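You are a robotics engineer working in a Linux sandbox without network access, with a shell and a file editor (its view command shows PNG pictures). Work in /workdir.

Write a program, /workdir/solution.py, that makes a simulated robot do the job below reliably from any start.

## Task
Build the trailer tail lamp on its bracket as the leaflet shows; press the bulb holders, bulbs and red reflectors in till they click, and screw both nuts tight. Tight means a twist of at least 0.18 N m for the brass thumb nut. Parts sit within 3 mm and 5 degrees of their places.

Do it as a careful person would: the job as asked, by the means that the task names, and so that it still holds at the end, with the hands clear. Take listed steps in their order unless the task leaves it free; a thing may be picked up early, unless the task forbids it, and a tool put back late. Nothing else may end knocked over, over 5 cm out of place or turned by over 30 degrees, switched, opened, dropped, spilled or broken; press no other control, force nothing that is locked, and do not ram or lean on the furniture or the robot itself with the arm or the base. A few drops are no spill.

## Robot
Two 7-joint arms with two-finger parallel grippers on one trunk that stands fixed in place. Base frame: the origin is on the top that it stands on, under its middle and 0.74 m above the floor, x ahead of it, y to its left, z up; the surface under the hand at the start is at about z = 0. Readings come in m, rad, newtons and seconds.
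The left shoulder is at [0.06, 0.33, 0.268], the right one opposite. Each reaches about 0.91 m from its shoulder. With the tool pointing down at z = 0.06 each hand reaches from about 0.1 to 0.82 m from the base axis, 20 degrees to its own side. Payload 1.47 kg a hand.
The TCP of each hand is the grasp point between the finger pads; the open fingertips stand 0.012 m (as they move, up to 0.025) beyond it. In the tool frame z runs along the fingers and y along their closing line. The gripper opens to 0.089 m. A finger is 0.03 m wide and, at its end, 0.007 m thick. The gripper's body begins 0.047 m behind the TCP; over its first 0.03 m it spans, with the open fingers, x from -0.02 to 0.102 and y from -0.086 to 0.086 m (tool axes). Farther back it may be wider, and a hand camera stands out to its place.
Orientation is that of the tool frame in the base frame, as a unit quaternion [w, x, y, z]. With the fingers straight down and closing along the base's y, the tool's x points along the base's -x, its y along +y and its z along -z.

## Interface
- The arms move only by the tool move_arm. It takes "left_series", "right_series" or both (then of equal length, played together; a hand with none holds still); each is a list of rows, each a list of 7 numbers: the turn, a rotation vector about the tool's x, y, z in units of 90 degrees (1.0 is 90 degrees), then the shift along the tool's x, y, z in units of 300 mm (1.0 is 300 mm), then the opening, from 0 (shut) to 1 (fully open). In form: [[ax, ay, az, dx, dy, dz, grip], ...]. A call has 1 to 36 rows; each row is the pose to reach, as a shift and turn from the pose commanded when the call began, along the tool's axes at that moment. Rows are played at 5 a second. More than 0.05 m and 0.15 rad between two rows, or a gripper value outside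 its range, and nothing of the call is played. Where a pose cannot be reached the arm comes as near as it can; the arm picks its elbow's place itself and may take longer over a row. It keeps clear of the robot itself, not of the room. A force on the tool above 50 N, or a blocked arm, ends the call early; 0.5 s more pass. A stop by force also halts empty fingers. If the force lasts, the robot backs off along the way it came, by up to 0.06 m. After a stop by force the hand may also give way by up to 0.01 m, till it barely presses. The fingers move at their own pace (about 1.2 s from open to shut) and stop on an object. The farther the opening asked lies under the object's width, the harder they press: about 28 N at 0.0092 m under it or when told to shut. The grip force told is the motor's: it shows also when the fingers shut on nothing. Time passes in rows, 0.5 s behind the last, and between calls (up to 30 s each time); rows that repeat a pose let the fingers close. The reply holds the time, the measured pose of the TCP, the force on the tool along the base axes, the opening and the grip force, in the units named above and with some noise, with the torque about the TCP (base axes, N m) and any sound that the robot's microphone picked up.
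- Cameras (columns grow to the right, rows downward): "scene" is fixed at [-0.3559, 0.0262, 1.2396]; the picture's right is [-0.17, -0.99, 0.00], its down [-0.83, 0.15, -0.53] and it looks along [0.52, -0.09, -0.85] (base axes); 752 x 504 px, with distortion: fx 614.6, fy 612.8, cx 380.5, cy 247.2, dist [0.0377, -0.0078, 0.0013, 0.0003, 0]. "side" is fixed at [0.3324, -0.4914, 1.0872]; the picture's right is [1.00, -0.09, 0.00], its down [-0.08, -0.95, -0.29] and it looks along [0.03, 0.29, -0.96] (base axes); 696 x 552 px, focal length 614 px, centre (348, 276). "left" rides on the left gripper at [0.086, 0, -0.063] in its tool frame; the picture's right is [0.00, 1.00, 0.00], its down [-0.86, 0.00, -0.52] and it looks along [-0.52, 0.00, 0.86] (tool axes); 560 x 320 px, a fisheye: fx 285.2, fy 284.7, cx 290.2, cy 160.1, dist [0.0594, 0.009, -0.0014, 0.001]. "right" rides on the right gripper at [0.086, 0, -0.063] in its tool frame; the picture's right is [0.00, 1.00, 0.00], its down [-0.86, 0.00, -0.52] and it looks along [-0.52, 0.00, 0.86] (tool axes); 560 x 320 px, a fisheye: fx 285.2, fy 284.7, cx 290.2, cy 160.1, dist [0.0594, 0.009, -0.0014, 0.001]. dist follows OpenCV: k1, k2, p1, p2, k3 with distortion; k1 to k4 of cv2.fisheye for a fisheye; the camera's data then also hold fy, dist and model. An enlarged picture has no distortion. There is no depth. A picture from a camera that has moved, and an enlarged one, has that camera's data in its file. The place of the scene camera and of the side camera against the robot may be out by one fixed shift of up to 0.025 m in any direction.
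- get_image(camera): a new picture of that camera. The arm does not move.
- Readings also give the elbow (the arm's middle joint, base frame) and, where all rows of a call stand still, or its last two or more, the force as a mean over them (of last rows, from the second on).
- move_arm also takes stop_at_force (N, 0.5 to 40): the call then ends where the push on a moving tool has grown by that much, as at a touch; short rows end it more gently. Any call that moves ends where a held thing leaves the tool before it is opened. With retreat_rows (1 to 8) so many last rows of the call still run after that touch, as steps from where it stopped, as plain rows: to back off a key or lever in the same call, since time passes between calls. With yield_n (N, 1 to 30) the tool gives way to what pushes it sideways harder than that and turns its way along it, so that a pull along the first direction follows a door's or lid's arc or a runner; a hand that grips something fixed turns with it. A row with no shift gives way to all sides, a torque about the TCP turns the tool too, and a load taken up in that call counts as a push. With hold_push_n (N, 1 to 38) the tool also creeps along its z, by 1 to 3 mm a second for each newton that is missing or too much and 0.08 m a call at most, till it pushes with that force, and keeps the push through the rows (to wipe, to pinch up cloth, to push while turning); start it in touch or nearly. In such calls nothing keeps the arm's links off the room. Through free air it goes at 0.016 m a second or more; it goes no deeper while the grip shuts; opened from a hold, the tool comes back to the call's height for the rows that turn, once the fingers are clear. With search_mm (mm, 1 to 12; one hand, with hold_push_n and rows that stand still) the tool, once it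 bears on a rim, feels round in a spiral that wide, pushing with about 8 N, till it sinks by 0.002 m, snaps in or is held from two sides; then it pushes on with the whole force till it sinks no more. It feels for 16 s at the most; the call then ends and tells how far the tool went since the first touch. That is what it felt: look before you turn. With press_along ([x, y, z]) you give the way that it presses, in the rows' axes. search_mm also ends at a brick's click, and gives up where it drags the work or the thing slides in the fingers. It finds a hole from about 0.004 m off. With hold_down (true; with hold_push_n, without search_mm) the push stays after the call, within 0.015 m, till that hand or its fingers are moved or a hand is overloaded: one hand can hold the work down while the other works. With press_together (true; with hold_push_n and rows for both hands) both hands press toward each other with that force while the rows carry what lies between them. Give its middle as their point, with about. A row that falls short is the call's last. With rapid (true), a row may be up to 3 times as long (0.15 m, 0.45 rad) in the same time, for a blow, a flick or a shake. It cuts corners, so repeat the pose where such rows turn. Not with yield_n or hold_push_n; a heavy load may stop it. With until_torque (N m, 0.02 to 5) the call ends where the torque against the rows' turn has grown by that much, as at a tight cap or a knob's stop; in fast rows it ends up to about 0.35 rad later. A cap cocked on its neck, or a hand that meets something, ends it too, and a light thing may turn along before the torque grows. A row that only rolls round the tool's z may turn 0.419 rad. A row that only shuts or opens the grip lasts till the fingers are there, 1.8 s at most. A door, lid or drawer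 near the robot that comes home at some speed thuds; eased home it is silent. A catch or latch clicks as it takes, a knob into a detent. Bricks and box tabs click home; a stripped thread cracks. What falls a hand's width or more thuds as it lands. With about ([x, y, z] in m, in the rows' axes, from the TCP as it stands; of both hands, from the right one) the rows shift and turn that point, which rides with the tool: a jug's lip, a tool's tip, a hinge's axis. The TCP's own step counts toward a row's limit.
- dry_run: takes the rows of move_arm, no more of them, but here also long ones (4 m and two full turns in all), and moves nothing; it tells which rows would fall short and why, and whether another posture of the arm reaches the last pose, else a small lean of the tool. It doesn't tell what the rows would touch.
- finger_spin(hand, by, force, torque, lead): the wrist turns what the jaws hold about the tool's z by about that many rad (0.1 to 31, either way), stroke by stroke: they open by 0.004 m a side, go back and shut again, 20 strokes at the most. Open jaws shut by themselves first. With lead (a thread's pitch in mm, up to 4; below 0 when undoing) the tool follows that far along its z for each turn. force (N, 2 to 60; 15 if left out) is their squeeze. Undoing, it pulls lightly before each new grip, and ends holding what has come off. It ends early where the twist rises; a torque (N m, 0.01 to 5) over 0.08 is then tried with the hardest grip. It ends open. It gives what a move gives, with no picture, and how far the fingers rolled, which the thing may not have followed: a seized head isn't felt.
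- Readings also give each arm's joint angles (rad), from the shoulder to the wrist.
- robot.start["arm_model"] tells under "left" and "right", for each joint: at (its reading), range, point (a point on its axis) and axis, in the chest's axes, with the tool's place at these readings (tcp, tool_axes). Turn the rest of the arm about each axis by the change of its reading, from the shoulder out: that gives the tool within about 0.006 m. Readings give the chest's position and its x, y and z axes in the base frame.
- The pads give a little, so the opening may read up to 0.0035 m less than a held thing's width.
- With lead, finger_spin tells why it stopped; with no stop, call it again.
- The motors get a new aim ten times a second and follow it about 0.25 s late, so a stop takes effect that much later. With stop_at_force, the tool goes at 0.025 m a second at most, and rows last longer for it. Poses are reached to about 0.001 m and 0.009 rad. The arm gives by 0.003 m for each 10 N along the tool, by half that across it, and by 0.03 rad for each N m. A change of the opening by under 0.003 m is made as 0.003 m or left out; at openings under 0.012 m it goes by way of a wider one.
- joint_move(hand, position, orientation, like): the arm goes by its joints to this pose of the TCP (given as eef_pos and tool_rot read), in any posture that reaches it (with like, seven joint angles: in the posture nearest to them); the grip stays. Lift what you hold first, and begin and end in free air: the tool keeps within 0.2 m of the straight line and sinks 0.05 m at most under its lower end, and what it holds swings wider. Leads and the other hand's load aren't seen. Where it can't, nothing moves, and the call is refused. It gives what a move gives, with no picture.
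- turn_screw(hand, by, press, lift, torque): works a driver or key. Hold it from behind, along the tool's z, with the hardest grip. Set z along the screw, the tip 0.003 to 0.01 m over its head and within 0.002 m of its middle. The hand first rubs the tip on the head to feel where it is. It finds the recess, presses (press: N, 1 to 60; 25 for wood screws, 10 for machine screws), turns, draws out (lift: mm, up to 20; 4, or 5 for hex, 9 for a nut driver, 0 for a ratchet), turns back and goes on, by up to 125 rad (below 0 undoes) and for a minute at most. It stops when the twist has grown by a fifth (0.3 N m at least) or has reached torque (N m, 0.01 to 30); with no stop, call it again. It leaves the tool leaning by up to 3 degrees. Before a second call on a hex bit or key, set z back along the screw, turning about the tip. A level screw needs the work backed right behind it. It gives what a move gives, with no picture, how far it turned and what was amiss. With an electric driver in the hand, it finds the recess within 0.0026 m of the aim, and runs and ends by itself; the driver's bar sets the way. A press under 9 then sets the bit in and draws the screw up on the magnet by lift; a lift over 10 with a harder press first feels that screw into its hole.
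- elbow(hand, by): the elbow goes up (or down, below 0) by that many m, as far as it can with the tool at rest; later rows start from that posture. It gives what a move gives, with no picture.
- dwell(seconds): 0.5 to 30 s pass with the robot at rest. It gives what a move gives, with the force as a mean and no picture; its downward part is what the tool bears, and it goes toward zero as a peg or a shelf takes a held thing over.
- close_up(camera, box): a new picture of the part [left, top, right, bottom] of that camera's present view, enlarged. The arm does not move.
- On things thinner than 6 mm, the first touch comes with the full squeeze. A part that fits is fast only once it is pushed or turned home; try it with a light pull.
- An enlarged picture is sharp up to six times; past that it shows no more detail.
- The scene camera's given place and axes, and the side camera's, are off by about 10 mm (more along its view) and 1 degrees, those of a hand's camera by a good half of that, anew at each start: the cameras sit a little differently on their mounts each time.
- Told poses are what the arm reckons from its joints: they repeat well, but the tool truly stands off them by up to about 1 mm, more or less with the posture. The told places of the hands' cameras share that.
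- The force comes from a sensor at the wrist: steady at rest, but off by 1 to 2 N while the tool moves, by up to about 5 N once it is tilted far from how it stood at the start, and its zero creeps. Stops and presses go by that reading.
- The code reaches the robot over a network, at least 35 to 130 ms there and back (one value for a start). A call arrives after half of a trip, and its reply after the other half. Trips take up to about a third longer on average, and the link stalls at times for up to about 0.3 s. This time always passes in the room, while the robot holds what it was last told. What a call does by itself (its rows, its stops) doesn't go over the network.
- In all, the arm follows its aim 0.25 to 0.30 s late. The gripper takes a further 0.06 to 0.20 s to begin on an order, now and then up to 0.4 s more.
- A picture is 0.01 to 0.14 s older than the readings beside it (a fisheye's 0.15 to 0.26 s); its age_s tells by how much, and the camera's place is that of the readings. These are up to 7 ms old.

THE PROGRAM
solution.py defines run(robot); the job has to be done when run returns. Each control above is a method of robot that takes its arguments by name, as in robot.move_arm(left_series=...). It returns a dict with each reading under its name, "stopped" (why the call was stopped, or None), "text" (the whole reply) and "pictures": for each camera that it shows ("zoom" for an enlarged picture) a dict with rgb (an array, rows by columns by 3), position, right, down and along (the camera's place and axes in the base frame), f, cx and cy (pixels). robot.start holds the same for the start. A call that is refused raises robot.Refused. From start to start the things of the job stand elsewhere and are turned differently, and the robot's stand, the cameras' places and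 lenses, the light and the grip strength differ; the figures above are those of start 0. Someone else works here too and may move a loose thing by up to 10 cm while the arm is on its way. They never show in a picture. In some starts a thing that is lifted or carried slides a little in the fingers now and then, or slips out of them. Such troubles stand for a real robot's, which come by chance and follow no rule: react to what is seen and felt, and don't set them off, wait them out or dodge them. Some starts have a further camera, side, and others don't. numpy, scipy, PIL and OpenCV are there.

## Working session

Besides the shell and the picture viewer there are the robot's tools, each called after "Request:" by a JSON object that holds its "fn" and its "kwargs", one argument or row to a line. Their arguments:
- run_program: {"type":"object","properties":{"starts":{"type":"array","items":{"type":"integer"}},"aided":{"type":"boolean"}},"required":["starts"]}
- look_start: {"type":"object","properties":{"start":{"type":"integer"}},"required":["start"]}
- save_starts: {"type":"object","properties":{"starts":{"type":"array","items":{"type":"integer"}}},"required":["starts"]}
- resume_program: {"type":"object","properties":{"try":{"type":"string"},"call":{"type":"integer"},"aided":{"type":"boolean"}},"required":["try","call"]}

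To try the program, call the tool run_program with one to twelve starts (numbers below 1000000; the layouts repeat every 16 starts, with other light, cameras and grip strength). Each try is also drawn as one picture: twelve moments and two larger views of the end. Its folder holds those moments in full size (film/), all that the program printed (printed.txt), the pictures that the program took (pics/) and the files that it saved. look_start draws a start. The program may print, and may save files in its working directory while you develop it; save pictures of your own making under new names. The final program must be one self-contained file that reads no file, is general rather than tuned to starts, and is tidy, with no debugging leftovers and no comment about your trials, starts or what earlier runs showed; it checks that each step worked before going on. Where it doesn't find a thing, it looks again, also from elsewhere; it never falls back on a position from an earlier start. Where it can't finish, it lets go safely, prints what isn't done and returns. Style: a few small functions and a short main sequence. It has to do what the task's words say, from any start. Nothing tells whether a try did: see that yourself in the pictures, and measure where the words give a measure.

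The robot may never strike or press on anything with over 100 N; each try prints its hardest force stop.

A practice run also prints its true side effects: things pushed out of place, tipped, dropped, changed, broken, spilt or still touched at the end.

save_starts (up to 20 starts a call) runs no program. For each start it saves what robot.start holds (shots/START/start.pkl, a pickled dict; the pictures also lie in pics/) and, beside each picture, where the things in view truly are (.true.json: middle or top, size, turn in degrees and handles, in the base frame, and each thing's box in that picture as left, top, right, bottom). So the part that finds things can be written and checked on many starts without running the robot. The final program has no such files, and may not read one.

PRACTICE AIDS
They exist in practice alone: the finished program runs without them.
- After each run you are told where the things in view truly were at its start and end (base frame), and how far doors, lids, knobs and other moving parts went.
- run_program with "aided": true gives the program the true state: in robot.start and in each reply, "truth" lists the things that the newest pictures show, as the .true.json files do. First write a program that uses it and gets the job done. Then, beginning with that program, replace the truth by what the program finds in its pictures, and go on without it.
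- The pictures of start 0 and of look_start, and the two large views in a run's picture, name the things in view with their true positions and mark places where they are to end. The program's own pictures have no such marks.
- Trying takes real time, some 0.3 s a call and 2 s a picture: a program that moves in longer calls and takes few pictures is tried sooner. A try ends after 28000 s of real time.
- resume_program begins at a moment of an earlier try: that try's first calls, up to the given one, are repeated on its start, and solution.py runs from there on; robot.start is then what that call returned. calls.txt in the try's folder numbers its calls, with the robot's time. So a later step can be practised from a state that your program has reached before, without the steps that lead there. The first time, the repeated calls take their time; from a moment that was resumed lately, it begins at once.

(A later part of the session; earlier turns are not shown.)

```bash
cd /workdir; cat src/85_handling.py src/89_main.py; cat dev/devtools.py dev/mk.sh dev/lg.sh dev/mock.py dev/t20.py dev/data.py dev/lib.py dev/ed.py
```

```text
# ---------------------------------------------------------------- handling the parts

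def go(arm, posture):
    if not arm.travel(posture, tries=3):
        raise Trouble(f"the {arm.name} arm finds no way")


def look_close(arm, kind, pose):
    return View(arm, pose @ kind.shape.middle, 0.4 if kind.round else 0.7)


def pick_up(cell, part, plan):
    """Look at the part from just above, grip it and lift it. False where it is not where the plan has it."""
    arm, kind = plan.arm, part.kind
    arm.set_fingers(plan.opening)
    go(arm, plan.above_source)
    view = look_close(arm, kind, plan.source)
    score, pose = examine([view], kind, plan.source, cell.blocks([part]))
    if score < 0.8 * SURE:
        part.lose()
        take_stock(cell, [view])
        return False
    part.pose = pose
    if np.abs(pose @ kind.shape.skin - plan.source @ kind.shape.skin).max() > 0.005:
        return False
    tool, way = pose @ plan.hold, (pose @ plan.hold).R[:, 2]
    arm.home_in(tool.shifted(-0.05 * way))
    if arm.feel(0.05 * way, 5, 0.005) and (tool.p - arm.pose.p) @ way > 0.002:
        arm.move(tool.shifted(-HOVER * way))
        raise Trouble(f"the fingers met something beside the {part}")
    arm.set_fingers(0)
    if abs(arm.opening + 0.0005 - kind.grip.width) > 0.003:
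        arm.set_fingers(plan.opening)
        arm.move(tool.shifted(-HOVER * way))
        raise Trouble(f"the fingers did not close on the {part}")
    arm.load, arm.in_hand = part, plan.hold.inverse().shifted((tool.p - arm.pose.p) @ tool.R * [1, 0, 1])
    part.pose, part.handled = None, True
    arm.move(tool.shifted(UP * 0.06), 0.015)
    return True


def check_load(arm):
    """Take a picture of what the hand holds and see how it sits in the fingers now."""
    kind, tool = arm.load.kind, arm.pose
    view = View(arm, tool @ arm.in_hand @ kind.shape.middle, 0.7)
    reaches = np.array([3, 2, 1.5, 1, 0.6, 0.4]) * MM
    pose = fit([view], kind.shape, tool @ arm.in_hand, [0.002, 0.0003, 0.001, 0.003, 0.02, 0.003], reaches, axes=tool.R)
    if likeness(view, kind.shape, pose)[0] > HUNCH:
        arm.in_hand = tool.inverse() @ pose
    return view


def lamp_in(view, blocks):
    """The bracket's pose as the arm that took the view has to reckon it, just here."""
    cell = view.arm.cell
    spread, reaches = [0.001, 0.001, 0.0005, 0.002, 0.002, 0.003], np.array([2, 1.5, 1, 0.6, 0.5]) * MM
    return fit([view], BRACKET.shape, cell.lamp, spread, reaches, cell.blocks([first(cell, BRACKET)]) + blocks)


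def let_go(arm):
    part, arm.load = arm.load, None
    part.pose = squared(part.kind, arm.pose @ arm.in_hand)
    arm.set_fingers(part.kind.grip.width + 0.009)
    arm.move(arm.aim.shifted(UP * HOVER), 0.015)


def set_down(arm, target):
    """Lower the load onto the bench in the target pose, and let go."""
    part = arm.load
    arm.move((target @ arm.in_hand.inverse()).shifted(UP * 0.02))
    if not arm.feel(-UP * 0.03, 2.5, 0.0015):
        raise Trouble(f"the {part} did not meet the bench")
    let_go(arm)
    part.pose = target


def insert(arm, step, target):
    """Lower the load into its seat, feeling round for the way in where it catches; and let go."""
    cell, part = arm.cell, arm.load
    for attempt in range(3):
        view = check_load(arm)
        lamp = lamp_in(view, part.kind.shape.blocks(arm.pose @ arm.in_hand))
        seat = Pose(step.seat(lamp).p, turn(UP * (lamp.yaw - cell.lamp.yaw)) @ target.R)
        tool = seat @ arm.in_hand.inverse()
        arm.home_in(tool.shifted(UP * (step.entry + 0.008)))
        arm.feel(-UP * (step.entry + 0.012))
        if arm.pose.p[2] - tool.p[2] > step.play:
            arm.move(arm.aim, linger=2, hold_push_n=8, search_mm=3 + attempt, press_along=(-UP @ arm.aim.R).tolist())
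        if arm.pose.p[2] - tool.p[2] < step.play:
            let_go(arm)
            part.pose = seat
            return
        arm.move(tool.shifted(UP * (step.entry + 0.03)), 0.012)
    raise Trouble(f"the {part} does not go into its seat")


def check_seat(arm, part, step):
    """Look at a part that should be in its seat, and take its pose from the picture."""
    cell, kind = arm.cell, part.kind
    view, spread = look_close(arm, kind, part.pose), [0.0006, 0.0006, 0.003, 0.02, 0.02, 1e-4 if kind.round else 0.01]
    fits = [examine([view], kind, part.pose.shifted(UP * z), cell.blocks([part]), spread) for z in {0.0, step.play - 0.002, step.entry}]
    score, part.pose = max(fits, key=lambda f: f[0])
    if score < HUNCH:
        part.lose()


def work_above(cell, part, height, opening, leans=(0.0,)):
    """Bring an empty hand over a part in its seat. Gives the arm, and the tool pose with the fingertips at a height."""
    tools, costs, found = [], [], []
    for yaw, lean in itertools.product(around(16), leans):
        tool = downward([0, 0, 0], yaw, lean)
        tools.append(tool.shifted([*part.pose.p[:2], height] - tool @ [-0.014 * np.sign(lean), 0, tip_reach(opening)]))
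        costs.append(10 * abs(lean))
    for arm in cell.arms:
        numbers, more, postures = reach(arm, tools, [UP * 0.05] * len(tools), (opening,), [part])
        found += zip(np.array(costs)[numbers] + more + 0.1 * arm.distance(postures) + 0.5 * arm.resting, [arm] * len(more), numbers, postures)
    for _, arm, k, posture in sorted(found, key=lambda f: f[0])[:4]:
        arm.set_fingers(opening)
        if arm.travel(posture):
            return arm, tools[k]
    raise Trouble(f"no arm can work above the {part}")


def press_home(cell, part, step):
    """Push on the part with the fingertips, harder and harder, till it clicks."""
    top = step.seat(cell.lamp).p[2] + part.kind.shape.skin[:, 2].max()
    arm, tool = work_above(cell, part, top, step.fingers)
    arm.home_in(tool.shifted(UP * (step.entry + 0.003)))
    clicks, zero = cell.clicks, arm.force
    if arm.feel(-UP * (step.entry + 0.008), 3) and arm.pose.p[2] - tool.p[2] < step.play + 0.001:
        touch = arm.pose
        for push in (5, 10, 15, 20, 25, 30, 35, 39, 42):
            force = arm.force - zero
            yielding = (arm.aim.p - touch.p) / max(force[2], 8.0) * (push - force[2])  # the arm bends outward under load
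            shift = (touch.p - arm.pose.p + 0.00015 * force + yielding) * [1, 1, 0] - UP * 0.0003 * (push - force[2])
            reply = arm.move(arm.aim.nudged(np.r_[np.clip(shift, -0.003, 0.003), turn_vector(touch.R @ arm.pose.R.T)]), 0.001, linger=2)
            if cell.clicks > clicks or reply["stopped"]:
                break
        arm.move(touch, 0.004)
    arm.move(tool.shifted(UP * HOVER))
    part.clicked |= cell.clicks > clicks
    return arm


def screw_tight(cell, part, step):
    """Spin the nut down its stud till the twist reaches its mark."""
    arm, tool = work_above(cell, part, step.seat(cell.lamp).p[2] + 0.014, 0.036)
    arm.move(tool.shifted(UP * 0.02))
    for count in range(6):
        arm.home_in(tool.shifted(-UP * min(0.0025 * count, 0.007)))
        reply = arm.heed(cell.call("finger_spin", hand=arm.name, by=4 * np.pi, lead=1.25, torque=0.25), None)
        arm.asked, tool = arm.opening, Pose(tool.p, downward(tool.p, arm.pose.yaw).R)
        if "rose to the torque" in reply["text"]:
            part.clicked = True
            break
    arm.move(arm.aim.shifted(UP * HOVER), 0.015)
    return arm


def recover(cell, plan):
    """After a trouble: note what has slipped away, and put what is still held back where it came from."""
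    for arm in [arm for arm in cell.arms if arm.load]:
        try:
            arm.heed(cell.call("dwell", seconds=0.5), arm.aim)
            arm.move(arm.aim.shifted(UP * max(0.0, 0.13 - arm.aim.p[2])))
            go(arm, plan.above_source)
            check_load(arm)
            set_down(arm, plan.source)
        except Slipped:
            arm.load.last_seen, arm.load = arm.pose @ arm.in_hand.p, None
            arm.move(arm.aim.shifted(UP * 0.05))


# ---------------------------------------------------------------- the job

class Step:
    """Where a part belongs on the bracket, how far above that it may first touch, and how far it goes in freely (mm)."""

    def __init__(self, kind, place, entry, play, finish=None, fingers=0):
        self.kind, self.place, self.finish = kind, np.array(place) * MM, finish
        self.entry, self.play, self.fingers = entry * MM, play * MM, fingers * MM

    def seat(self, lamp):
        return lamp @ upright(self.place)

    def holds(self, lamp, part, height):
        """Whether the part is in this seat, no more than some height above home."""
        if not part.pose:
            return False
        pose = self.seat(lamp).inverse() @ part.pose
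        return np.hypot(*pose.p[:2]) < 0.003 and -0.003 < pose.p[2] < height and pose.tilt < 0.085


STEPS = [Step(GASKET, (0, 0, 14), 56, 5),
         *[Step(kind, (x, 0, 4.5), 14, 7, press_home, 12) for kind, x in zip(HOLDERS, SOCKETS)],
         *[Step(CUP, (x, 0, 18), 15, 3) for x in SOCKETS],
         *[Step(kind, (x, 0, 20.5), 24, 5, press_home) for kind, x in zip(BULBS, SOCKETS)],
         *[Step(kind, (x, 0, 37), 27, 3.5) for kind, x in zip(LENSES, SOCKETS)],
         Step(COVER, (0, 0, 18), 58, 3),
         *[Step(WASHER, (x, 0, 52), 18, 6) for x in STUDS],
         *[Step(NUT, (x, 0, 55), 15, 10, screw_tight) for x in STUDS],
         *[Step(REFLECTOR, (x, PEG_LINE, 4), 7, 4, press_home, 16) for x in STUDS]]


def install(cell, step):
    """Get one part into its seat and fast there, however many moves and second tries that takes."""
    spare = [part for part in cell.parts if part.kind is step.kind and not part.fitted]
    part = min(spare, key=lambda part: np.linalg.norm(part.middle - step.seat(cell.lamp).p) if part.pose else np.inf)
    plan, troubles = None, 0
    for _ in range(16):
        try:
            look_for(cell, part)
            if not step.holds(cell.lamp, part, step.play + 0.001):
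                plan, fitting = plan_next(cell, part, step, 0.3 * troubles)
                if pick_up(cell, part, plan):
                    go(plan.arm, plan.above_target)
                    clicks = cell.clicks
                    if fitting:
                        insert(plan.arm, step, plan.target)
                        check_seat(plan.arm, part, step)
                    else:
                        check_load(plan.arm)
                        set_down(plan.arm, plan.target)
                    part.clicked = fitting and cell.clicks > clicks
            elif step.finish and not part.clicked:
                check_seat(step.finish(cell, part, step), part, step)
            else:
                part.pose, part.fitted = step.seat(cell.lamp), True
                return
        except Trouble as trouble:
            print(f"{trouble}; trying again")
            troubles += 1
            recover(cell, plan)
    raise Trouble(f"the {part} could not be fitted")


def run(robot):
    cell, left = Cell(robot), list(STEPS)
    try:
        survey(cell)
        while left:
            install(cell, left[0])
            left.pop(0)
        print("The lamp is built.")
    except (Trouble, robot.Refused) as trouble:
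        print(f"Stopped: {trouble}. Not fitted: {', '.join(step.kind.name for step in left)}.")
    for arm in cell.arms:
        if arm.rest is not None and not arm.resting:
            arm.travel(arm.rest)
# ---- dev tools
import json, time, pickle
from PIL import Image
np.set_printoptions(precision=4,suppress=True,linewidth=170)
LOG=open('log.txt','w',buffering=1)
def log(*a): print(*a,file=LOG)
_call=Cell.call
def _logged(self,control,**a):
    self.n=getattr(self,'n',0)+1
    try: r=_call(self,control,**a)
    except Exception as e:
        log(f'  [{self.n}] {control} REFUSED {e}',{k:np.round(v,3).tolist() for k,v in a.items() if k in('position','like')}); raise
    h=a.get('hand') or ('left' if 'left_series' in a else 'right')
    std=('clock','left_eef','left_tool','left_contact','left_wrist','left_gripper','left_joint','left_elbow','right_eef','right_tool','right_contact','right_wrist','right_gripper','right_joint','right_elbow','chest','left joints','right joints','truth','stops so far','left_mean','right_mean')
    extra=' | '.join(l for l in r['text'].split('\n') if not l.startswith(std))
    extra=extra.replace('; the commanded pose now lies on the row\'s line, as far along as the tool got','').replace('the force on the tool changed by as much as was asked','FORCE').replace('; the commanded pose is now the measured one','')
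    if 'left_eef_pos' in r and (control!='dwell' or extra):
        o={k:v for k,v in a.items() if not k.endswith('series') and k not in('hand','position','orientation','like','press_along')}
        log(f"  [{self.n}] {r['clock']:.0f}s {control[:5]} {h[0]} {o or ''} p{r[h+'_eef_pos']} F{r[h+'_contact_force']} w{r[h+'_gripper_width']} {extra}".replace(', ',','))
    elif control=='dry_run' and 'short' in r['text']: log(f'  [{self.n}] dry',r['text'])
    return r
Cell.call=_logged
_view=View.__init__
TAG=['']
def _saved(self,arm,point,angle):
    _view(self,arm,point,angle); c=arm.cell; self.name=f'v{c.n:04d}{TAG[0]}'
    Image.fromarray(self.rgb.astype(np.uint8)).save(self.name+'.png')
    d={k:getattr(self,k) for k in('f','centre','balls')}
    d.update(arm=arm.name,point=np.array(point),told=(self.told.p,self.told.R),tool=(self.tool.p,self.tool.R),error=(arm.camera_error.p,arm.camera_error.R),reading={k:v for k,v in c.reading.items() if k not in('pictures','text','arm_model','truth')},lamp=c.lamp and (c.lamp.p,c.lamp.R))
    pickle.dump(d,open(self.name+'.pkl','wb')); log('  picture',self.name)
View.__init__=_saved
def revive(robot,s=8):
    """after a resume: give robot.start an arm model and readings"""
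    st=pickle.load(open(f'/workdir/shots/{s}/start.pkl','rb'))
    if 'left_eef_pos' not in robot.start: robot.start.update({k:v for k,v in robot.dwell(seconds=.5).items() if k!='pictures'})
    robot.start['arm_model']=robot.start.get('arm_model') or st['arm_model']; robot.start['pictures']=st['pictures']
import builtins
def print(*a,**k):
    builtins.print(*a,**k) if 'file' in k else (builtins.print(*a,file=LOG),builtins.print(*a))
def _trace(name,show):
    f=globals()[name]
    def g(*a,**k):
        t=time.process_time()
        try: r=f(*a,**k)
        except Exception as e:
            log(f'{name} raised {type(e).__name__}: {e}'); raise
        s=show(r,*a,**k)
        if s: log(f'{name}: {s}'+(f' [{time.process_time()-t:.0f}s cpu]' if time.process_time()-t>3 else ''))
        return r
    globals()[name]=g
def _pp(p): return 'None' if not p else f'{p.p} yaw{p.yaw:.3f} tilt{p.tilt:.3f}'
def _stock(r,cell,views):
    pickle.dump([(str(p),p.pose and (p.pose.p,p.pose.R)) for p in cell.parts],open(f'stock{cell.n:04d}.pkl','wb'))
    return 'missing '+', '.join(str(p) for p in cell.parts if not p.pose)+' | hunches '+', '.join(f'{k.name} {s:.2f} {m[:2].round(3)}' for s,k,m in cell.hunches)
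_trace('take_stock',_stock)
_trace('survey',lambda r,cell:'lamp '+_pp(cell.lamp)+''.join(f'\n    {p}: {p.middle} yaw{p.pose.yaw:.2f}' for p in cell.parts if p.pose))
_trace('calibrate',lambda r,arm,*a:f'{arm.name} {_pp(r)} err {arm.camera_error.p} {turn_vector(arm.camera_error.R)}')
_trace('plan_next',lambda r,cell,part,step,whim:f'== {part} {"FIT" if r[1] else "RELAY"} {r[0].arm.name} cost{r[0].cost:.1f} slants {slant(r[0].source@r[0].hold):.2f} {slant(r[0].target@r[0].hold):.2f} open{r[0].opening:.3f} from {r[0].source.p} to {r[0].target.p} hold {r[0].hold.p}')
_trace('examine',lambda r,views,kind,pose,*a:len(views)==1 and np.linalg.norm(views[0].camera.p-pose.p)<.24 and r[0]>.0 and f'{kind.name} {r[0]:.2f} moved {(r[1].p-pose.p)*1000} -> {_pp(r[1])}')
_trace('lamp_in',lambda r,view,b:f'shift {(r.p-view.arm.cell.lamp.p)*1000} yaw {r.yaw-view.arm.cell.lamp.yaw:.4f} tilt {r.tilt:.4f}')
_cl=check_load
def check_load(arm):
    b=arm.in_hand; v=_cl(arm); a=arm.in_hand
    log(f'check_load: shift {(a.p-b.p)*1000} turn {turn_vector(a.R@b.R.T)} like {likeness(v,arm.load.kind.shape,arm.pose@a)}'); return v
_inst=install
def install(cell,step):
    log(f'#### STEP {STEPS.index(step)} {step.kind.name} at call {cell.n} clock {cell.reading["clock"]:.0f}')
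    pickle.dump(dict(n=cell.n,lamp=(cell.lamp.p,cell.lamp.R),keep=list(cell.keep_out),parts=[(p.pose and (p.pose.p,p.pose.R),p.last_seen,p.handled,p.clicked,p.fitted) for p in cell.parts],
        arms=[((a.camera_error.p,a.camera_error.R),a.rest,a.resting,a.asked,(a.aim.p,a.aim.R)) for a in cell.arms]),open(f'state{STEPS.index(step):02d}.pkl','wb'))
    return _inst(cell,step)
def load_state(robot,d,k,fresh=False):
    """a Cell as it was at the beginning of step k of the run in folder d"""
    if not fresh: revive(robot,int(d.split('start')[-1])%16)
    S=pickle.load(open(f'/workdir/runs/{d}/state{k:02d}.pkl','rb')); c=Cell(robot); c.n=0 if fresh else S['n']; c.lamp=Pose(*S['lamp'])
    c.parts=[Part(BRACKET)]+[Part(kind) for kind in [LEAFLET,REST,*FURNITURE,*SMALL_PARTS,WASHER,WASHER]]
    for p,(P,*r) in zip(c.parts,S['parts']): p.pose=P and Pose(*P); p.last_seen,p.handled,p.clicked,p.fitted=r
    c.keep_out={"wall": block(c.lamp, (-2, 2), (0.39, 1), (0, 2))}
    for a,(e,rest,resting,asked,aim) in zip(c.arms,S['arms']):
        a.camera_error=Pose(*e)
        if not fresh: a.rest,a.resting,a.asked,a.aim=rest,resting,asked,Pose(*aim)
    if fresh:
        for a in c.arms: a.choose_rest()
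    return c
def which_start(robot,dirs):
    for d in dirs:
        st=pickle.load(open(f'/workdir/shots/{int(d.split("start")[-1])}/start.pkl','rb'))
        if np.allclose(st['left_eef_pos']+st['right_eef_pos'],robot.start['left_eef_pos']+robot.start['right_eef_pos'],atol=.002): return d
class Watchdog(BaseException): pass
LIMIT=dict(total=2600,step=420,since=0)
_call2=Cell.call
def _watched(self,control,**a):
    t=self.reading['clock']
    if t>LIMIT['total'] or t>LIMIT['since']+LIMIT['step']: raise Watchdog()
    return _call2(self,control,**a)
Cell.call=_watched
_inst2=install
def install(cell,step):
    LIMIT['since']=cell.reading['clock']; return _inst2(cell,step)
_run=run
def run(robot):
    try: _run(robot)
    except Watchdog: print('WATCHDOG')
#!/bin/bash
# mk.sh exp.py : library + dev tools + experiment -> solution.py
cd /workdir; cat src/[0-8]*.py dev/devtools.py "$@" > solution.py; python3 -m py_compile solution.py
#!/bin/bash
# lg.sh run fromstep tostep : compact log of steps
d=$(ls -d /workdir/runs/*$1 | tail -1); awk -v a=$2 -v b=${3:-$2} '/^#### STEP/{s=$3+0;on=1} on&&s>=a&&s<=b' $d/log.txt | grep -v "^  picture" | sed -e "s/stopped in row [0-9]* ([a-z]* hand): //; s/{'stop_at_force': \([0-9.]*\)}/feel\1/; s/the [a-z]* tool went since the first touch/went/; s/move_/m/; s/'hold_push_n'/push/; s/'search_mm'/s/; s/np.float64//g; s/\([[, ]-\?\)0\./\1./g" | cut -c1-${W:-190}
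import pickle,numpy as np
from scipy.spatial.transform import Rotation
class Mock:
    """kinematic stand-in for the robot"""
    class Refused(Exception): pass
    def __init__(self,s,L):
        self.L=L; self.start=pickle.load(open(f'/workdir/shots/{s}/start.pkl','rb'))
        self.r={k:v for k,v in self.start.items() if k not in('pictures','arm_model')}; self.r['stopped']=None; self.r['text']=''
        self.ch={h:L['Chain'](self.start['arm_model'][h],np.array(self.start['chest position'])) for h in('left','right')}
        for h in self.ch: self.setq(h,np.array(self.r[h+'_joint angles'])); self.start[h+'_eef_pos']=self.r[h+'_eef_pos']; self.start[h+'_tool_rot']=self.r[h+'_tool_rot']
    def setq(self,h,q):
        P=self.ch[h].poses(q[None])[0]; self.r[h+'_joint angles']=q.tolist(); self.r[h+'_eef_pos']=P.p.tolist(); self.r[h+'_tool_rot']=np.roll(Rotation.from_matrix(P.R).as_quat(),1).tolist()
    def joint_move(self,hand,position,orientation,like):
        self.r['clock']+=1.2+np.abs(np.array(like)-self.r[hand+'_joint angles']).max(); self.setq(hand,np.array(like)); return dict(self.r)
    def dwell(self,seconds): self.r['clock']+=seconds; return dict(self.r)
    def dry_run(self,**k): return dict(text='all fine')
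    def move_arm(self,**k):
        for h in self.ch:
            if h+'_series' in k:
                rows=np.array(k[h+'_series']); q=np.array(self.r[h+'_joint angles']); P=self.ch[h].poses(q[None])[0]
                g=P@self.L['Pose'](rows[-1,3:6]*.3,self.L['turn'](rows[-1,:3]*np.pi/2)); qq,ok=self.ch[h].solve([g],[q])
                if not ok[0]: print('   mock: falls short',g.p)
                self.setq(h,qq[0]); self.r[h+'_gripper_width']=rows[-1,6]*.089; self.r['clock']+=.6+.2*len(rows)
        return dict(self.r)
    def close_up(self,camera,box):
        q=np.array(self.r[camera+'_joint angles']); C=self.ch[camera].poses(q[None])[0]@self.L['CAMERA']; self.r['clock']+=.2
        return dict(text='',pictures=dict(zoom=dict(rgb=np.zeros((560,560,3),np.uint8),f=450.,cx=280.,cy=280.,position=C.p,right=C.R[:,0],down=C.R[:,1],along=C.R[:,2])))
"""planner on recorded layouts"""
exec(open('data.py').read()); import time,sys
from multiprocessing import Pool
def world(d):
    s=int(d.split('start')[-1]); c=Cell(Mock(s%16,globals())); c.lamp=Pose(*pickle.load(open(d+'/cal.pkl','rb'))['lamp'])
    c.parts=[Part(BRACKET,c.lamp)]+[Part(k) for k in [LEAFLET,REST,*FURNITURE,*SMALL_PARTS,WASHER,WASHER]]; T=pickle.load(open(d+'/truth.pkl','rb'))
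    for p,(n,P) in zip(c.parts,pickle.load(open(d+'/stock.pkl','rb'))):
        p.pose=P and Pose(*P)
        if 'bulb' in n:
            t=[t for t in T if t['name']==n.replace(' ',' lamp ')][0]
            if not P or np.linalg.norm(p.middle-t['centre'])>.01: p.pose=upright(np.array(t['centre'])-[0,0,.0095],np.radians(t['yaw']))@LYING
    lf=c.parts[1]
    if (c.lamp.inverse()@lf.pose.p)[1]>.3: lf.pose=c.lamp@upright([-.069,.176,0])
    c.keep_out={"wall": block(c.lamp, (-2, 2), (0.39, 1), (0, 2))}
    for a in c.arms: a.choose_rest()
    return c
def job(d):
    c=world(d); out=[]; t0=time.time()
    for st in STEPS:
        part=min([p for p in c.parts if p.kind is st.kind and not p.fitted],key=lambda p:np.linalg.norm(p.middle-st.seat(c.lamp).p)); s=st.kind.name.split()[-1][:4]; t=time.time()
        try:
            for k in range(4):
                plan,fitting=plan_next(c,part,st,0); a=plan.arm; s+=f' {a.name[0]}{plan.cost:.1f}'+(f'/{slant(plan.source@plan.hold):.1f}' if slant(plan.source@plan.hold)>.05 else '')+(f'\\{slant(plan.target@plan.hold):.1f}' if slant(plan.target@plan.hold)>.05 else '')
                a.set_fingers(plan.opening); go(a,plan.above_source); a.move(plan.source@plan.hold); a.set_fingers(st.kind.grip.width); a.load,a.in_hand,part.pose=part,plan.hold.inverse(),None
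                a.move(a.aim.shifted(UP*.06)); go(a,plan.above_target); a.move(plan.target@plan.hold); let_go(a); part.pose=plan.target
                if fitting: break
            else: s+=' LOOP'
            part.pose=st.seat(c.lamp)
            if st.finish is press_home: s+=" P"+(lambda a,t:a.name[0]+f"{slant(t):.1f}"+"f"*int(abs(a.joints[4])>2))(*work_above(c,part,part.pose.p[2]+st.kind.shape.skin[:,2].max(),st.fingers,(0,.2,-.2,.35,-.35)))
            if st.finish is screw_tight: s+=" S"+(lambda a,t:a.name[0]+"f"*int(abs(a.joints[4])>2))(*work_above(c,part,part.pose.p[2]+.014,.036))
        except Trouble as e:
            s+=f' FAIL({e}) at {part.pose and part.pose.p.round(3)}'
            for a in c.arms: a.load=None
        part.pose,part.fitted=st.seat(c.lamp),True; out.append(s+(f' [{time.time()-t:.0f}s]' if time.time()-t>10 else ''))
    return d[-2:],round(time.time()-t0),'; '.join(out)
if __name__=='__main__':
    with Pool(2,maxtasksperchild=1) as p:
        for r in p.imap(job,[r for r in RUNS if r[-2:] in sys.argv[1:]] or RUNS): print(*r,flush=True)
"""offline access to saved views"""
import pickle,glob,os,types
from PIL import Image
from util import tile
exec(open('/workdir/dev/lib.py').read())
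from mock import Mock
def load_view(c,base,calibrated=False):
    d=pickle.load(open(base+'.pkl','rb')); v=View.__new__(View); v.arm=c.arms[d['arm']=='right']
    v.rgb=np.array(Image.open(base+".png").convert("RGB")); v.f,v.centre,v.balls,v.point=d['f'],d['centre'],d['balls'],d['point']
    v.told,v.tool,v.name,v.d=Pose(*d['told']),Pose(*d['tool']),os.path.basename(base),d
    if calibrated: v.arm.camera_error=Pose(*d['error'])
    v.develop(); return v
def load_run(d):
    s=int(d.split('start')[-1].strip('/')); c=Cell(Mock(s%16,globals())); c.dir=d
    c.views=[load_view(c,f[:-4]) for f in sorted(glob.glob(d+'/v0*.pkl'))]
    if os.path.exists(d+'/truth.pkl'): c.truth=pickle.load(open(d+'/truth.pkl','rb'))
    if os.path.exists(d+'/cal.pkl'):
        k=pickle.load(open(d+'/cal.pkl','rb')); c.lamp=Pose(*k['lamp'])
        for a in c.arms: a.camera_error=Pose(*k[a.name])
    return c
def overlay(v,items,crop=None,size=None,label=None):
    """items: (shape,pose[,colour]); crop: (point, half size in m)"""
    im=v.rgb.astype(np.uint8).copy(); o=np.zeros(2); k=1.
    if crop is not None:
        h=crop[1]*v.f/np.linalg.norm(crop[0]-v.camera.p); o=v.pixels(np.array(crop[0]))-h; k=size/2/h
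        im=cv2.warpAffine(im,np.array([[k,0,-o[0]*k],[0,k,-o[1]*k]]),(size,size),flags=cv2.INTER_CUBIC)
    for it in items:
        sh,pose=it[:2]; P=pose@sh.edges(pose.inverse()@v.camera.p)[0]; P=P[v.sees(P)]
        for u in (v.pixels(P)-o)*k: cv2.circle(im,(int(round(u[0]*16)),int(round(u[1]*16))),13,it[2] if len(it)>2 else (0,255,0),-1,cv2.LINE_AA,4)
    cv2.putText(im,v.name if label is None else label,(2,11),0,.38,(255,0,255),1); return im
RUNS=sorted(glob.glob('/workdir/runs/01[56]_start*'))
def plan(v,F,xs,ys,res,grid=.02,z=0):
    X,Y=np.meshgrid(np.arange(*xs,res),np.arange(ys[1],ys[0],-res)); im=sample(v.rgb,v.pixels(F@np.stack([X,Y,X*0+z],-1))).astype(np.uint8); ov=im.copy()
    for x in np.arange(np.ceil(xs[0]/grid),xs[1]/grid)*grid:
        k=int(round((x-xs[0])/res)); cv2.line(ov,(k,0),(k,9999),(0,255,0),1); cv2.putText(im,'%d'%round(x*1000),(k+1,10),0,.33,(255,0,255),1)
    for y in np.arange(np.ceil(ys[0]/grid),ys[1]/grid)*grid:
        k=int(round((ys[1]-y)/res)); cv2.line(ov,(0,k),(9999,k),(0,255,0),1); cv2.putText(im,'%d'%round(y*1000),(1,k-1),0,.33,(255,0,255),1)
    return cv2.addWeighted(im,.75,ov,.25,0)
import glob,sys
sys.tracebacklimit=8; pass
for _f in sorted(glob.glob('/workdir/src/[0-8]*.py')): exec(compile(open(_f).read(),_f,'exec'))
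np.set_printoptions(precision=4,suppress=True,linewidth=170)
def sub(p,*pairs):
    p='/workdir/src/'+p if not p.startswith('/') else p; s=open(p).read()
    for a,b in pairs:
        assert s.count(a)==1,(p,a,s.count(a)); s=s.replace(a,b)
    open(p,'w').write(s)
def between(p,a,b,new):
    p='/workdir/src/'+p; s=open(p).read(); i=s.index(a); j=s.index(b,i) if b else len(s); open(p,'w').write(s[:i]+new+s[j:])
```

```bash
cd /workdir; cat dev/e10.py dev/e11.py; ls runs | tail -30; cut -c1-220 runs/018*/log.txt | head -60
```

```text
def run(robot):
    d=which_start(robot,['017_start2','017_start4','017_start8','017_start15']); c=load_state(robot,d,0,True); rng=np.random.default_rng(int(d.split('start')[-1])); D=[]
    spots=c.lamp@grid((-0.58,0.58),(-0.33,0.33),0.02); spots=spots[gap(np.c_[spots,np.full(len(spots),.02)][:,None],c.own+c.blocks())>.02]
    def rec(a,tag):
        D.append(dict(tag=tag,arm=a.name,q=a.joints,aim=(a.aim.p,a.aim.R),pose=(a.pose.p,a.pose.R),F=a.force,T=a.read('wrist_torque'))); pickle.dump(D,open('press.pkl','wb'))
    a=c.arms[int(d.split('start')[-1]) in (8,15)]
    for r in (.26,.42,.56,.68):
        for _ in range(30):
            ok=spots[np.abs(np.linalg.norm(spots[:,:2]-a.chain.shoulder[:2],axis=1)-r)<.02]; p=ok[rng.integers(len(ok))]
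            tools=[downward(p+UP*tip_reach(.012),y) for y in around(8)]; k,cost,q=reach(a,tools,[UP*.05]*8,(.012,),[])
            if len(k): break
        i=np.argmin(cost+rng.random(len(k))*.5); tool=tools[k[i]]; a.set_fingers(.012); go(a,q[i]); a.move(tool.shifted(UP*.006),linger=3); rec(a,'free')
        a.feel(-UP*.012,2); a.move(a.aim,linger=2); rec(a,'touch'); t=a.aim; out=unit((p-a.chain.shoulder)*[1,1,0]); side=np.cross(UP,out)
        for dz,do,ds in((3,-1,0),(6,-3,0),(9,-5,0),(9,-5,1.5),(9,-6.5,0),(12,-7,0)):
            a.move(t.shifted((-UP*dz+out*do+side*ds)*MM),.001,linger=3); rec(a,'load')
            if a.force[2]>33: break
        a.move(t,.003,linger=2); rec(a,'back')
        log('yield test',r); a.move(a.aim,linger=20,hold_push_n=25,yield_n=1.5); rec(a,'yield'); log('   tilt',turn_vector(a.pose.R@tool.R.T),'drift',(a.pose.p-t.p)*1000)
        a.move(tool.shifted(UP*.07),.012)
def world1(robot,d='/workdir/runs/015_start1'):
    c=Cell(robot); c.n=0; k=pickle.load(open(d+'/cal.pkl','rb')); c.lamp=Pose(*k['lamp'])
    c.parts=[Part(BRACKET,c.lamp)]+[Part(k) for k in [LEAFLET,REST,*FURNITURE,*SMALL_PARTS,WASHER,WASHER]]
    for p,(n,P) in zip(c.parts,pickle.load(open(d+'/stock.pkl','rb'))): p.pose=P and Pose(*P)
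    c.parts[1].pose=c.lamp@upright([-.069,.176,0]); c.keep_out={"wall": block(c.lamp, (-2, 2), (0.39, 1), (0, 2))}
    for a in c.arms: a.camera_error=Pose(*k[a.name]); a.choose_rest()
    return c
def dry(a,goal,n=30):
    shift, spin = (goal.p - a.aim.p) @ a.aim.R, turn_vector(a.aim.R.T @ goal.R)
    rows=[[*(spin * k / (np.pi / 2)), *(shift * k / 0.3), a.asked / FULL_OPEN] for k in np.arange(1,n+1)/n]
    return a.cell.robot.dry_run(**{a.name+'_series':np.array(rows).tolist()})['text'].replace('\n',' | ')[:420]
def run(robot):
    c=world1(robot); L,R=c.arms; peg=c.lamp@[.12,-.066,0]; nut=c.lamp@[.12,0,0]; out=unit((peg-R.chain.shoulder)*[1,1,0]); b=heading(out)
    R.set_fingers(.016)
    # flipped above the nut
    tools=[downward(nut+UP*.12,b+y) for y in (0,.8,-.8)]; q,k=R.postures(tools); cl=R.clearance(q,R.carried()); log(q,k,cl)
    i=np.argmin(R.awkwardness(q)+k); log('go',R.travel(q[i]),R.joints)
    R.move(R.aim.shifted(-UP*.015)); log(R.joints)
    for y in (1.2,-1.2): R.move(downward(R.aim.p,b+y)); log('yaw',y,R.joints)
    R.move(downward(peg+out*.05+UP*.12,b)); log(R.joints)
    for yaw,lean,z in((0,0,.043),(0,-.2,.043),(1.57,0,.043),(0,0,.09),(0,-.4,.043),(0.8,0,.043)):
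        g=downward(peg-out*.01+UP*z,b+yaw,lean); log('dry',yaw,lean,z,dry(R,g))
    for off,lean in((.012,0),(0.006,0),(0,0),(0,-.2),(-.008,-.2)):
        g=downward(peg+out*off+UP*.05,b,lean); R.move(g.shifted(UP*.05)); R.move(g); log('move',off,lean,(R.pose.p-g.p)*1000,turn_vector(R.pose.R@g.R.T),R.joints,R.clearance(R.joints[None],R.carried())); R.move(g.shifted(UP*.07))
    R.move(downward(peg+out*.05+UP*.12,b))
    # normal wrist, leaned
    for lean in(-.3,-.5):
        tools=[downward(peg+UP*.1,b,lean)]; q,k=R.postures(tools); keep=np.abs(q[:,4])<2; log('lean',lean,q[keep],R.clearance(q[keep],R.carried()) if keep.any() else '')
        if keep.any():
            log('go',R.travel(q[keep][0])); g=R.aim.shifted(-UP*.05); R.move(g); log('  miss',(R.pose.p-g.p)*1000); R.move(g.shifted(UP*.05))
    R.park(); L.set_fingers(.036)
    for p in (c.lamp.p,c.lamp@[.062,0,0],nut):
        tools=[downward(p+UP*.11,y) for y in around(8)]; q,k=L.postures(tools,(0,.7,-.7,1.3,-1.3))
        if len(q):
            cl=L.clearance(q,L.carried()); i=np.argmax(cl[:,1]-.01*L.awkwardness(q)); log('left',p,q[i],cl[i]); log('go',L.travel(q[i]))
006_start24
007_start8
008_start8
009_start8
010_start8
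011_start8
012_start8
013_start8
014_start8
015_start0
015_start1
016_start34
016_start35
016_start36
016_start37
016_start38
016_start39
016_start41
016_start43
016_start44
016_start45
016_start46
016_start47
017_start15
017_start2
017_start4
017_start8
018_start2
018_start8
019_start1
  [1] 4s joint l  p[0.3285,0.4762,0.6926] F[0.0,0.3,-0.5] w0.0889 
  [2] 7s joint r  p[0.3646,-0.2997,0.6922] F[-0.1,0.3,0.1] w0.0889 
  [3] 9s move_ l  p[0.3287,0.4762,0.6924] F[0.0,0.4,-0.5] w0.012 
  [4] 12s joint l  p[0.4414,0.2088,0.3903] F[-0.1,0.6,0.0] w0.012 
  [5] 14s joint l  p[0.1704,0.1128,0.0747] F[0.1,0.2,0.1] w0.012 
  [6] 16s move_ l  p[0.1702,0.1127,0.0311] F[-0.2,0.2,0.1] w0.012 
  [7] 18s move_ l {'stop_at_force': 2} p[0.1702,0.1122,0.025] F[0.1,0.0,0.4] w0.012 stopped in row 6 (left hand): FORCE
  [8] 19s move_ l  p[0.1701,0.1123,0.025] F[0.1,0.0,0.3] w0.012 
  [9] 21s move_ l  p[0.17,0.1123,0.025] F[0.9,3.6,9.3] w0.012 
  [10] 23s move_ l  p[0.17,0.1123,0.025] F[-0.4,2.2,16.2] w0.012 
  [11] 25s move_ l  p[0.1699,0.1123,0.0249] F[-1.0,3.2,24.3] w0.0125 
  [12] 27s move_ l  p[0.1703,0.1123,0.0249] F[-3.7,1.2,24.0] w0.0125 
  [13] 29s move_ l  p[0.1699,0.1124,0.025] F[-1.4,-1.4,21.6] w0.0125 
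  [14] 31s move_ l  p[0.1699,0.1123,0.0249] F[-2.7,1.8,31.3] w0.0125 
  [15] 33s move_ l  p[0.1702,0.1123,0.025] F[0.1,0.0,0.5] w0.012 
yield test 0.26
  [16] 38s move_ l {'hold_push_n': 25,'yield_n': 1.5} p[0.1703,0.1123,0.0249] F[1.0,0.3,23.9] w0.0125 
   tilt [ 0.      0.     -0.0028] drift [ 0.1  0.1 -0.1]
  [17] 40s move_ l  p[0.1685,0.118,0.0848] F[0.0,0.0,0.0] w0.012 
  [18] 40s move_ l  p[0.1686,0.1179,0.0851] F[-0.2,-0.2,0.1] w0.012 
  [19] 50s joint l  p[-0.0483,0.117,0.283] F[-0.1,-0.3,0.3] w0.012 
  [20] 52s joint l  p[-0.1638,0.098,0.1644] F[0.0,0.0,0.1] w0.012 
  [21] joint_move REFUSED it found no way there; nothing moved {'position': [-0.183, -0.015, 0.075], 'like': [2.184, 0.104, 0.0, 2.412, -0.0, 0.626, 1.398]}
  [22] 53s joint l  p[-0.2323,0.0631,0.11] F[0.2,-0.1,0.6] w0.012 
  [23] joint_move REFUSED it found no way there; nothing moved {'position': [-0.183, -0.015, 0.075], 'like': [2.184, 0.104, 0.0, 2.412, -0.0, 0.626, 1.398]}
  [1] 4s joint l  p[0.3277,0.4762,0.693] F[-0.4,0.0,-0.1] w0.0888 
  [2] 6s joint r  p[0.4888,-0.304,0.5436] F[0.1,0.1,0.1] w0.0888 
  [3] 9s joint r  p[0.3288,-0.4765,0.6921] F[0.4,0.3,0.1] w0.0888 
  [4] 11s move_ r  p[0.3288,-0.4765,0.6922] F[0.3,0.3,0.1] w0.0124 
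  [5] 12s joint r  p[0.3867,-0.5571,0.3902] F[0.3,0.3,0.2] w0.0124 
  [6] 15s joint r  p[0.2417,-0.4907,0.0754] F[0.3,-0.1,-0.1] w0.0124 
  [7] 17s move_ r  p[0.2414,-0.4902,0.0312] F[0.2,0.0,0.1] w0.0124 
  [8] 18s move_ r {'stop_at_force': 2} p[0.2419,-0.4904,0.0254] F[-0.3,0.3,1.3] w0.0124 stopped in row 6 (right hand): FORCE
  [9] 20s move_ r  p[0.2419,-0.4903,0.0253] F[0.2,-1.4,2.5] w0.012 
  [10] 22s move_ r  p[0.2417,-0.4902,0.0253] F[1.6,-0.6,7.2] w0.0124 
  [11] 24s move_ r  p[0.2417,-0.4902,0.0253] F[-0.8,-0.4,15.7] w0.0124 
  [12] 26s move_ r  p[0.2417,-0.4902,0.0253] F[0.4,-0.2,22.6] w0.0124 
  [13] 28s move_ r  p[0.2419,-0.4899,0.0252] F[-1.8,-2.8,24.8] w0.0128 
  [14] 30s move_ r  p[0.2416,-0.4901,0.0253] F[2.4,-2.3,23.5] w0.0124 
  [15] 32s move_ r  p[0.2416,-0.4902,0.0253] F[1.4,-0.6,29.1] w0.0124 
  [16] 34s move_ r  p[0.2414,-0.4898,0.0252] F[0.1,-1.2,3.3] w0.012 
yield test 0.26
  [17] 39s move_ r {'hold_push_n': 25,'yield_n': 1.5} p[0.2412,-0.4899,0.0251] F[-0.6,-0.5,24.9] w0.0124 
   tilt [ 0.0011 -0.0026 -0.0005] drift [-0.7  0.5 -0.3]
  [18] 40s move_ r  p[0.2369,-0.4866,0.0859] F[0.2,-0.2,0.4] w0.0124 
  [19] 42s move_ r  p[0.237,-0.4866,0.0857] F[0.0,-0.2,0.4] w0.0124 
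  [20] 44s joint r  p[0.3842,-0.2547,0.1153] F[0.1,0.1,0.1] w0.0124 
  [21] 46s joint r  p[0.222,0.0693,0.1151] F[-0.1,-0.2,0.3] w0.0124 
  [22] 48s joint r  p[0.2209,0.0703,0.0754] F[0.0,0.1,0.4] w0.0124 
  [23] 50s move_ r  p[0.2207,0.0703,0.0317] F[0.3,-0.2,0.2] w0.0124 
  [24] 51s move_ r {'stop_at_force': 2} p[0.2209,0.0707,0.0253] F[0.0,-0.2,0.5] w0.012 stopped in row 6 (right hand): FORCE
  [25] 53s move_ r  p[0.2209,0.0706,0.0253] F[0.1,-0.1,0.2] w0.0124 
  [26] 55s move_ r  p[0.2209,0.0707,0.0253] F[-0.5,-0.2,5.9] w0.012 
  [27] 57s move_ r  p[0.2209,0.0707,0.0253] F[-0.8,-0.5,11.5] w0.012 
  [28] 59s move_ r  p[0.2209,0.0703,0.0252] F[0.5,-0.4,16.6] w0.0124 
  [29] 60s move_ r  p[0.2209,0.0703,0.0252] F[2.8,-0.8,16.3] w0.0124 
  [30] 62s move_ r  p[0.2209,0.0694,0.025] F[1.4,1.3,15.4] w0.0128 
  [31] 64s move_ r  p[0.2209,0.0694,0.025] F[0.1,-0.8,22.2] w0.0128 
  [32] 66s move_ r  p[0.2209,0.0699,0.0251] F[0.1,-0.5,0.6] w0.012 
yield test 0.42
```

```bash
cd /workdir; W=200 dev/lg.sh 017_start8 0 1 | head -120
```

```text
#### STEP 0 gasket at call 67 clock 101
plan_next: == gasket FIT right cost0.1 slants .00 .00 open0.078 from [.3709 .175  .0121] to [ .371  -.0498  .019 ] hold [.     .     .0178]
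  [68] 133s m r  p[.5181,-.4604,.3198] F[-.4,.0,.3] w0.078 
  [69] 136s joint r  p[.5703,-.1306,.218] F[-.1,-.1,.3] w0.078 
  [70] 139s joint r  p[.3709,.1751,.0997] F[-.1,-.2,.5] w0.078 
examine: gasket .94 moved [-.1238 -.0441  .0437] -> [.3708 .1749 .0122] yaw0.000 tilt0.000
  [73] 142s m r  p[.3708,.1751,.08] F[-.1,-.1,.3] w0.078 
  [74] 144s m r feel5 p[.3708,.175,.0294] F[.2,-.4,.5] w0.078 
  [75] 146s m r  p[.3707,.1749,.0297] F[.1,.1,.4] w0.06 
  [76] 148s m r  p[.3708,.1746,.0897] F[.1,-.2,-.4] w0.06 
  [77] 150s joint r  p[.3708,-.0503,.118] F[.0,.0,-.2] w0.06 
check_load: shift [-.58    .0895  .5264] turn [ .0008  .0013 -.0033] like ((0.8227861453546715), (0.7222222222222222))
lamp_in: shift [-.0329 -.0079  .0076] yaw .0003 tilt .0001
  [80] 152s m r  p[.3707,-.0502,.0954] F[.4,.0,-.4] w0.06 
  [81] 153s m r  p[.3708,-.05,.0964] F[.1,.0,-.6] w0.06 
  [82] 154s m r  p[.3713,-.051,.0962] F[-.1,.3,-.3] w0.06 
  [83] 161s m r feel3.5 p[.371,-.0506,.0347] F[-.5,-.3,.9] w0.06 FORCE
  [84] 162s m r  p[.371,-.0506,.0347] F[.0,.0,.5] w0.0696 
  [85] 164s m r  p[.3716,-.0506,.105] F[-.1,.3,.2] w0.0696 
examine: gasket .92 moved [ .0511 -.2775  .1692] -> [ .371  -.0501  .0142] yaw-1.574 tilt0.000
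examine: gasket .92 moved [ .055  -.2923 -2.8012] -> [ .371  -.0501  .0142] yaw-1.574 tilt0.000
examine: gasket .18 moved [-1.4018  .0637 -4.1591] -> [ .3695 -.0498  .0658] yaw-1.567 tilt0.000
#### STEP 1 orange holder at call 87 clock 165
plan_next: == orange holder FIT right cost1.2 slants .39 .39 open0.042 from [ .1927  .2691 -.0008] to [.3709 .0122 .0115] hold [.0012 .     .0448]
  [88] 168s m r  p[.3715,-.0505,.1046] F[.0,.4,.3] w0.0416 
  [89] 170s joint r  p[.2474,.1636,.1071] F[-.2,.1,.3] w0.0416 
  [90] 171s joint r  p[.2161,.26,.1085] F[-.5,.0,.3] w0.0416 
examine: orange holder .79 moved [-1.4735  .474  -.7585] -> [ .1913  .2695 -.0015] yaw2.749 tilt0.000
  [93] 173s m r  p[.207,.2625,.0894] F[-.4,.5,.0] w0.0416 
  [94] 174s m r  p[.2081,.2632,.0891] F[-.5,.6,.0] w0.0416 
  [95] 175s m r  p[.2088,.2622,.0902] F[-.5,.3,.1] w0.0416 
  [96] 177s m r feel5 p[.1908,.2702,.0438] F[-.4,.3,.2] w0.0416 
  [97] 179s m r  p[.1911,.2695,.0438] F[-.6,.1,.1] w0.0228 
  [98] 180s m r  p[.1899,.2699,.1032] F[-.4,.3,-.2] w0.0228 
  [99] 183s joint r  p[.2402,-.0131,.1085] F[-.2,.4,-.2] w0.0228 
  [100] 184s joint r  p[.3702,.0114,.0939] F[-.2,.0,-.1] w0.0228 
check_load: shift [-1.5558  .4452  1.3408] turn [ .0011  .0108 -.0005] like ((0.514525421907684), (0.8795180722891566))
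lamp_in: shift [-.2402 -.6505 -.1213] yaw .0016 tilt .0007
  [103] 186s m r  p[.3721,.0128,.0716] F[-.3,.3,-.3] w0.0228 
  [104] 187s m r  p[.3729,.0131,.0734] F[-.7,.1,-.1] w0.0228 
  [105] 188s m r  p[.3731,.0132,.0721] F[-.5,-.1,.4] w0.0228 
  [106] 190s m r feel3.5 p[.3728,.0123,.0579] F[-.4,.7,.2] w0.0228 FORCE
  [107] 208s m r {push: 8,s: 3} p[.3697,.0121,.0525] F[-4.4,-2.3,6.4] w0.0228 went: [-.0034,-.0006,-.0054]
  [108] 210s m r  p[.3697,.012,.0525] F[-.5,.2,.2] w0.0332 
  [109] 211s m r  p[.3713,.0128,.1213] F[-.8,.2,-.4] w0.0332 
examine: orange holder .86 moved [-.0101  .5496  3.4279] -> [.3706 .0121 .0078] yaw-2.747 tilt0.000
examine: orange holder .20 moved [-.2627  .4412  .2805] -> [.3703 .012  .0186] yaw-2.747 tilt0.000
examine: orange holder .86 moved [-.0181  .5925 -1.5469] -> [.3706 .0121 .0078] yaw-2.747 tilt0.000
  [112] 214s m r  p[.3714,.0129,.121] F[-.6,.3,-.2] w0.012 
  [113] 215s joint r  p[.3706,.0121,.1073] F[.0,.1,.3] w0.012 
  [114] 217s m r  p[.3708,.0121,.0748] F[-.2,.2,.2] w0.012 
  [115] 219s m r feel3 p[.3703,.012,.0616] F[-.5,.0,.8] w0.012 FORCE
  [116] 220s m r  p[.3703,.012,.0616] F[-1.1,-.5,3.1] w0.012 
  [117] 222s m r  p[.3703,.0121,.0616] F[-2.6,-2.0,7.3] w0.012 
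  [118] 224s m r  p[.3706,.0123,.0615] F[-3.3,-2.1,12.3] w0.012 
  [119] 225s m r  p[.3706,.0122,.0614] F[-1.8,-1.5,14.8] w0.012 
  [120] 227s m r  p[.3701,.0122,.0613] F[-.3,-1.1,18.7] w0.012 
  [121] 229s m r  p[.3694,.0113,.061] F[2.2,1.4,19.9] w0.0124 
  [122] 231s m r  p[.3682,.0103,.0583] F[4.1,5.7,18.4] w0.0124 heard: snap
  [123] 233s m r  p[.3706,.0118,.0617] F[-.5,.3,-.2] w0.012 
  [124] 234s m r  p[.3708,.0118,.1275] F[-.1,.2,-.2] w0.012 
examine: orange holder .91 moved [-.1702  .0377 -2.6083] -> [.3704 .0121 .0052] yaw-2.747 tilt0.000
examine: orange holder .21 moved [-.3964 -.6556  1.7222] -> [.3702 .0114 .0235] yaw-2.747 tilt0.000
examine: orange holder .91 moved [-.0819  .0889 -7.4314] -> [.3705 .0122 .0053] yaw-2.747 tilt0.000
```

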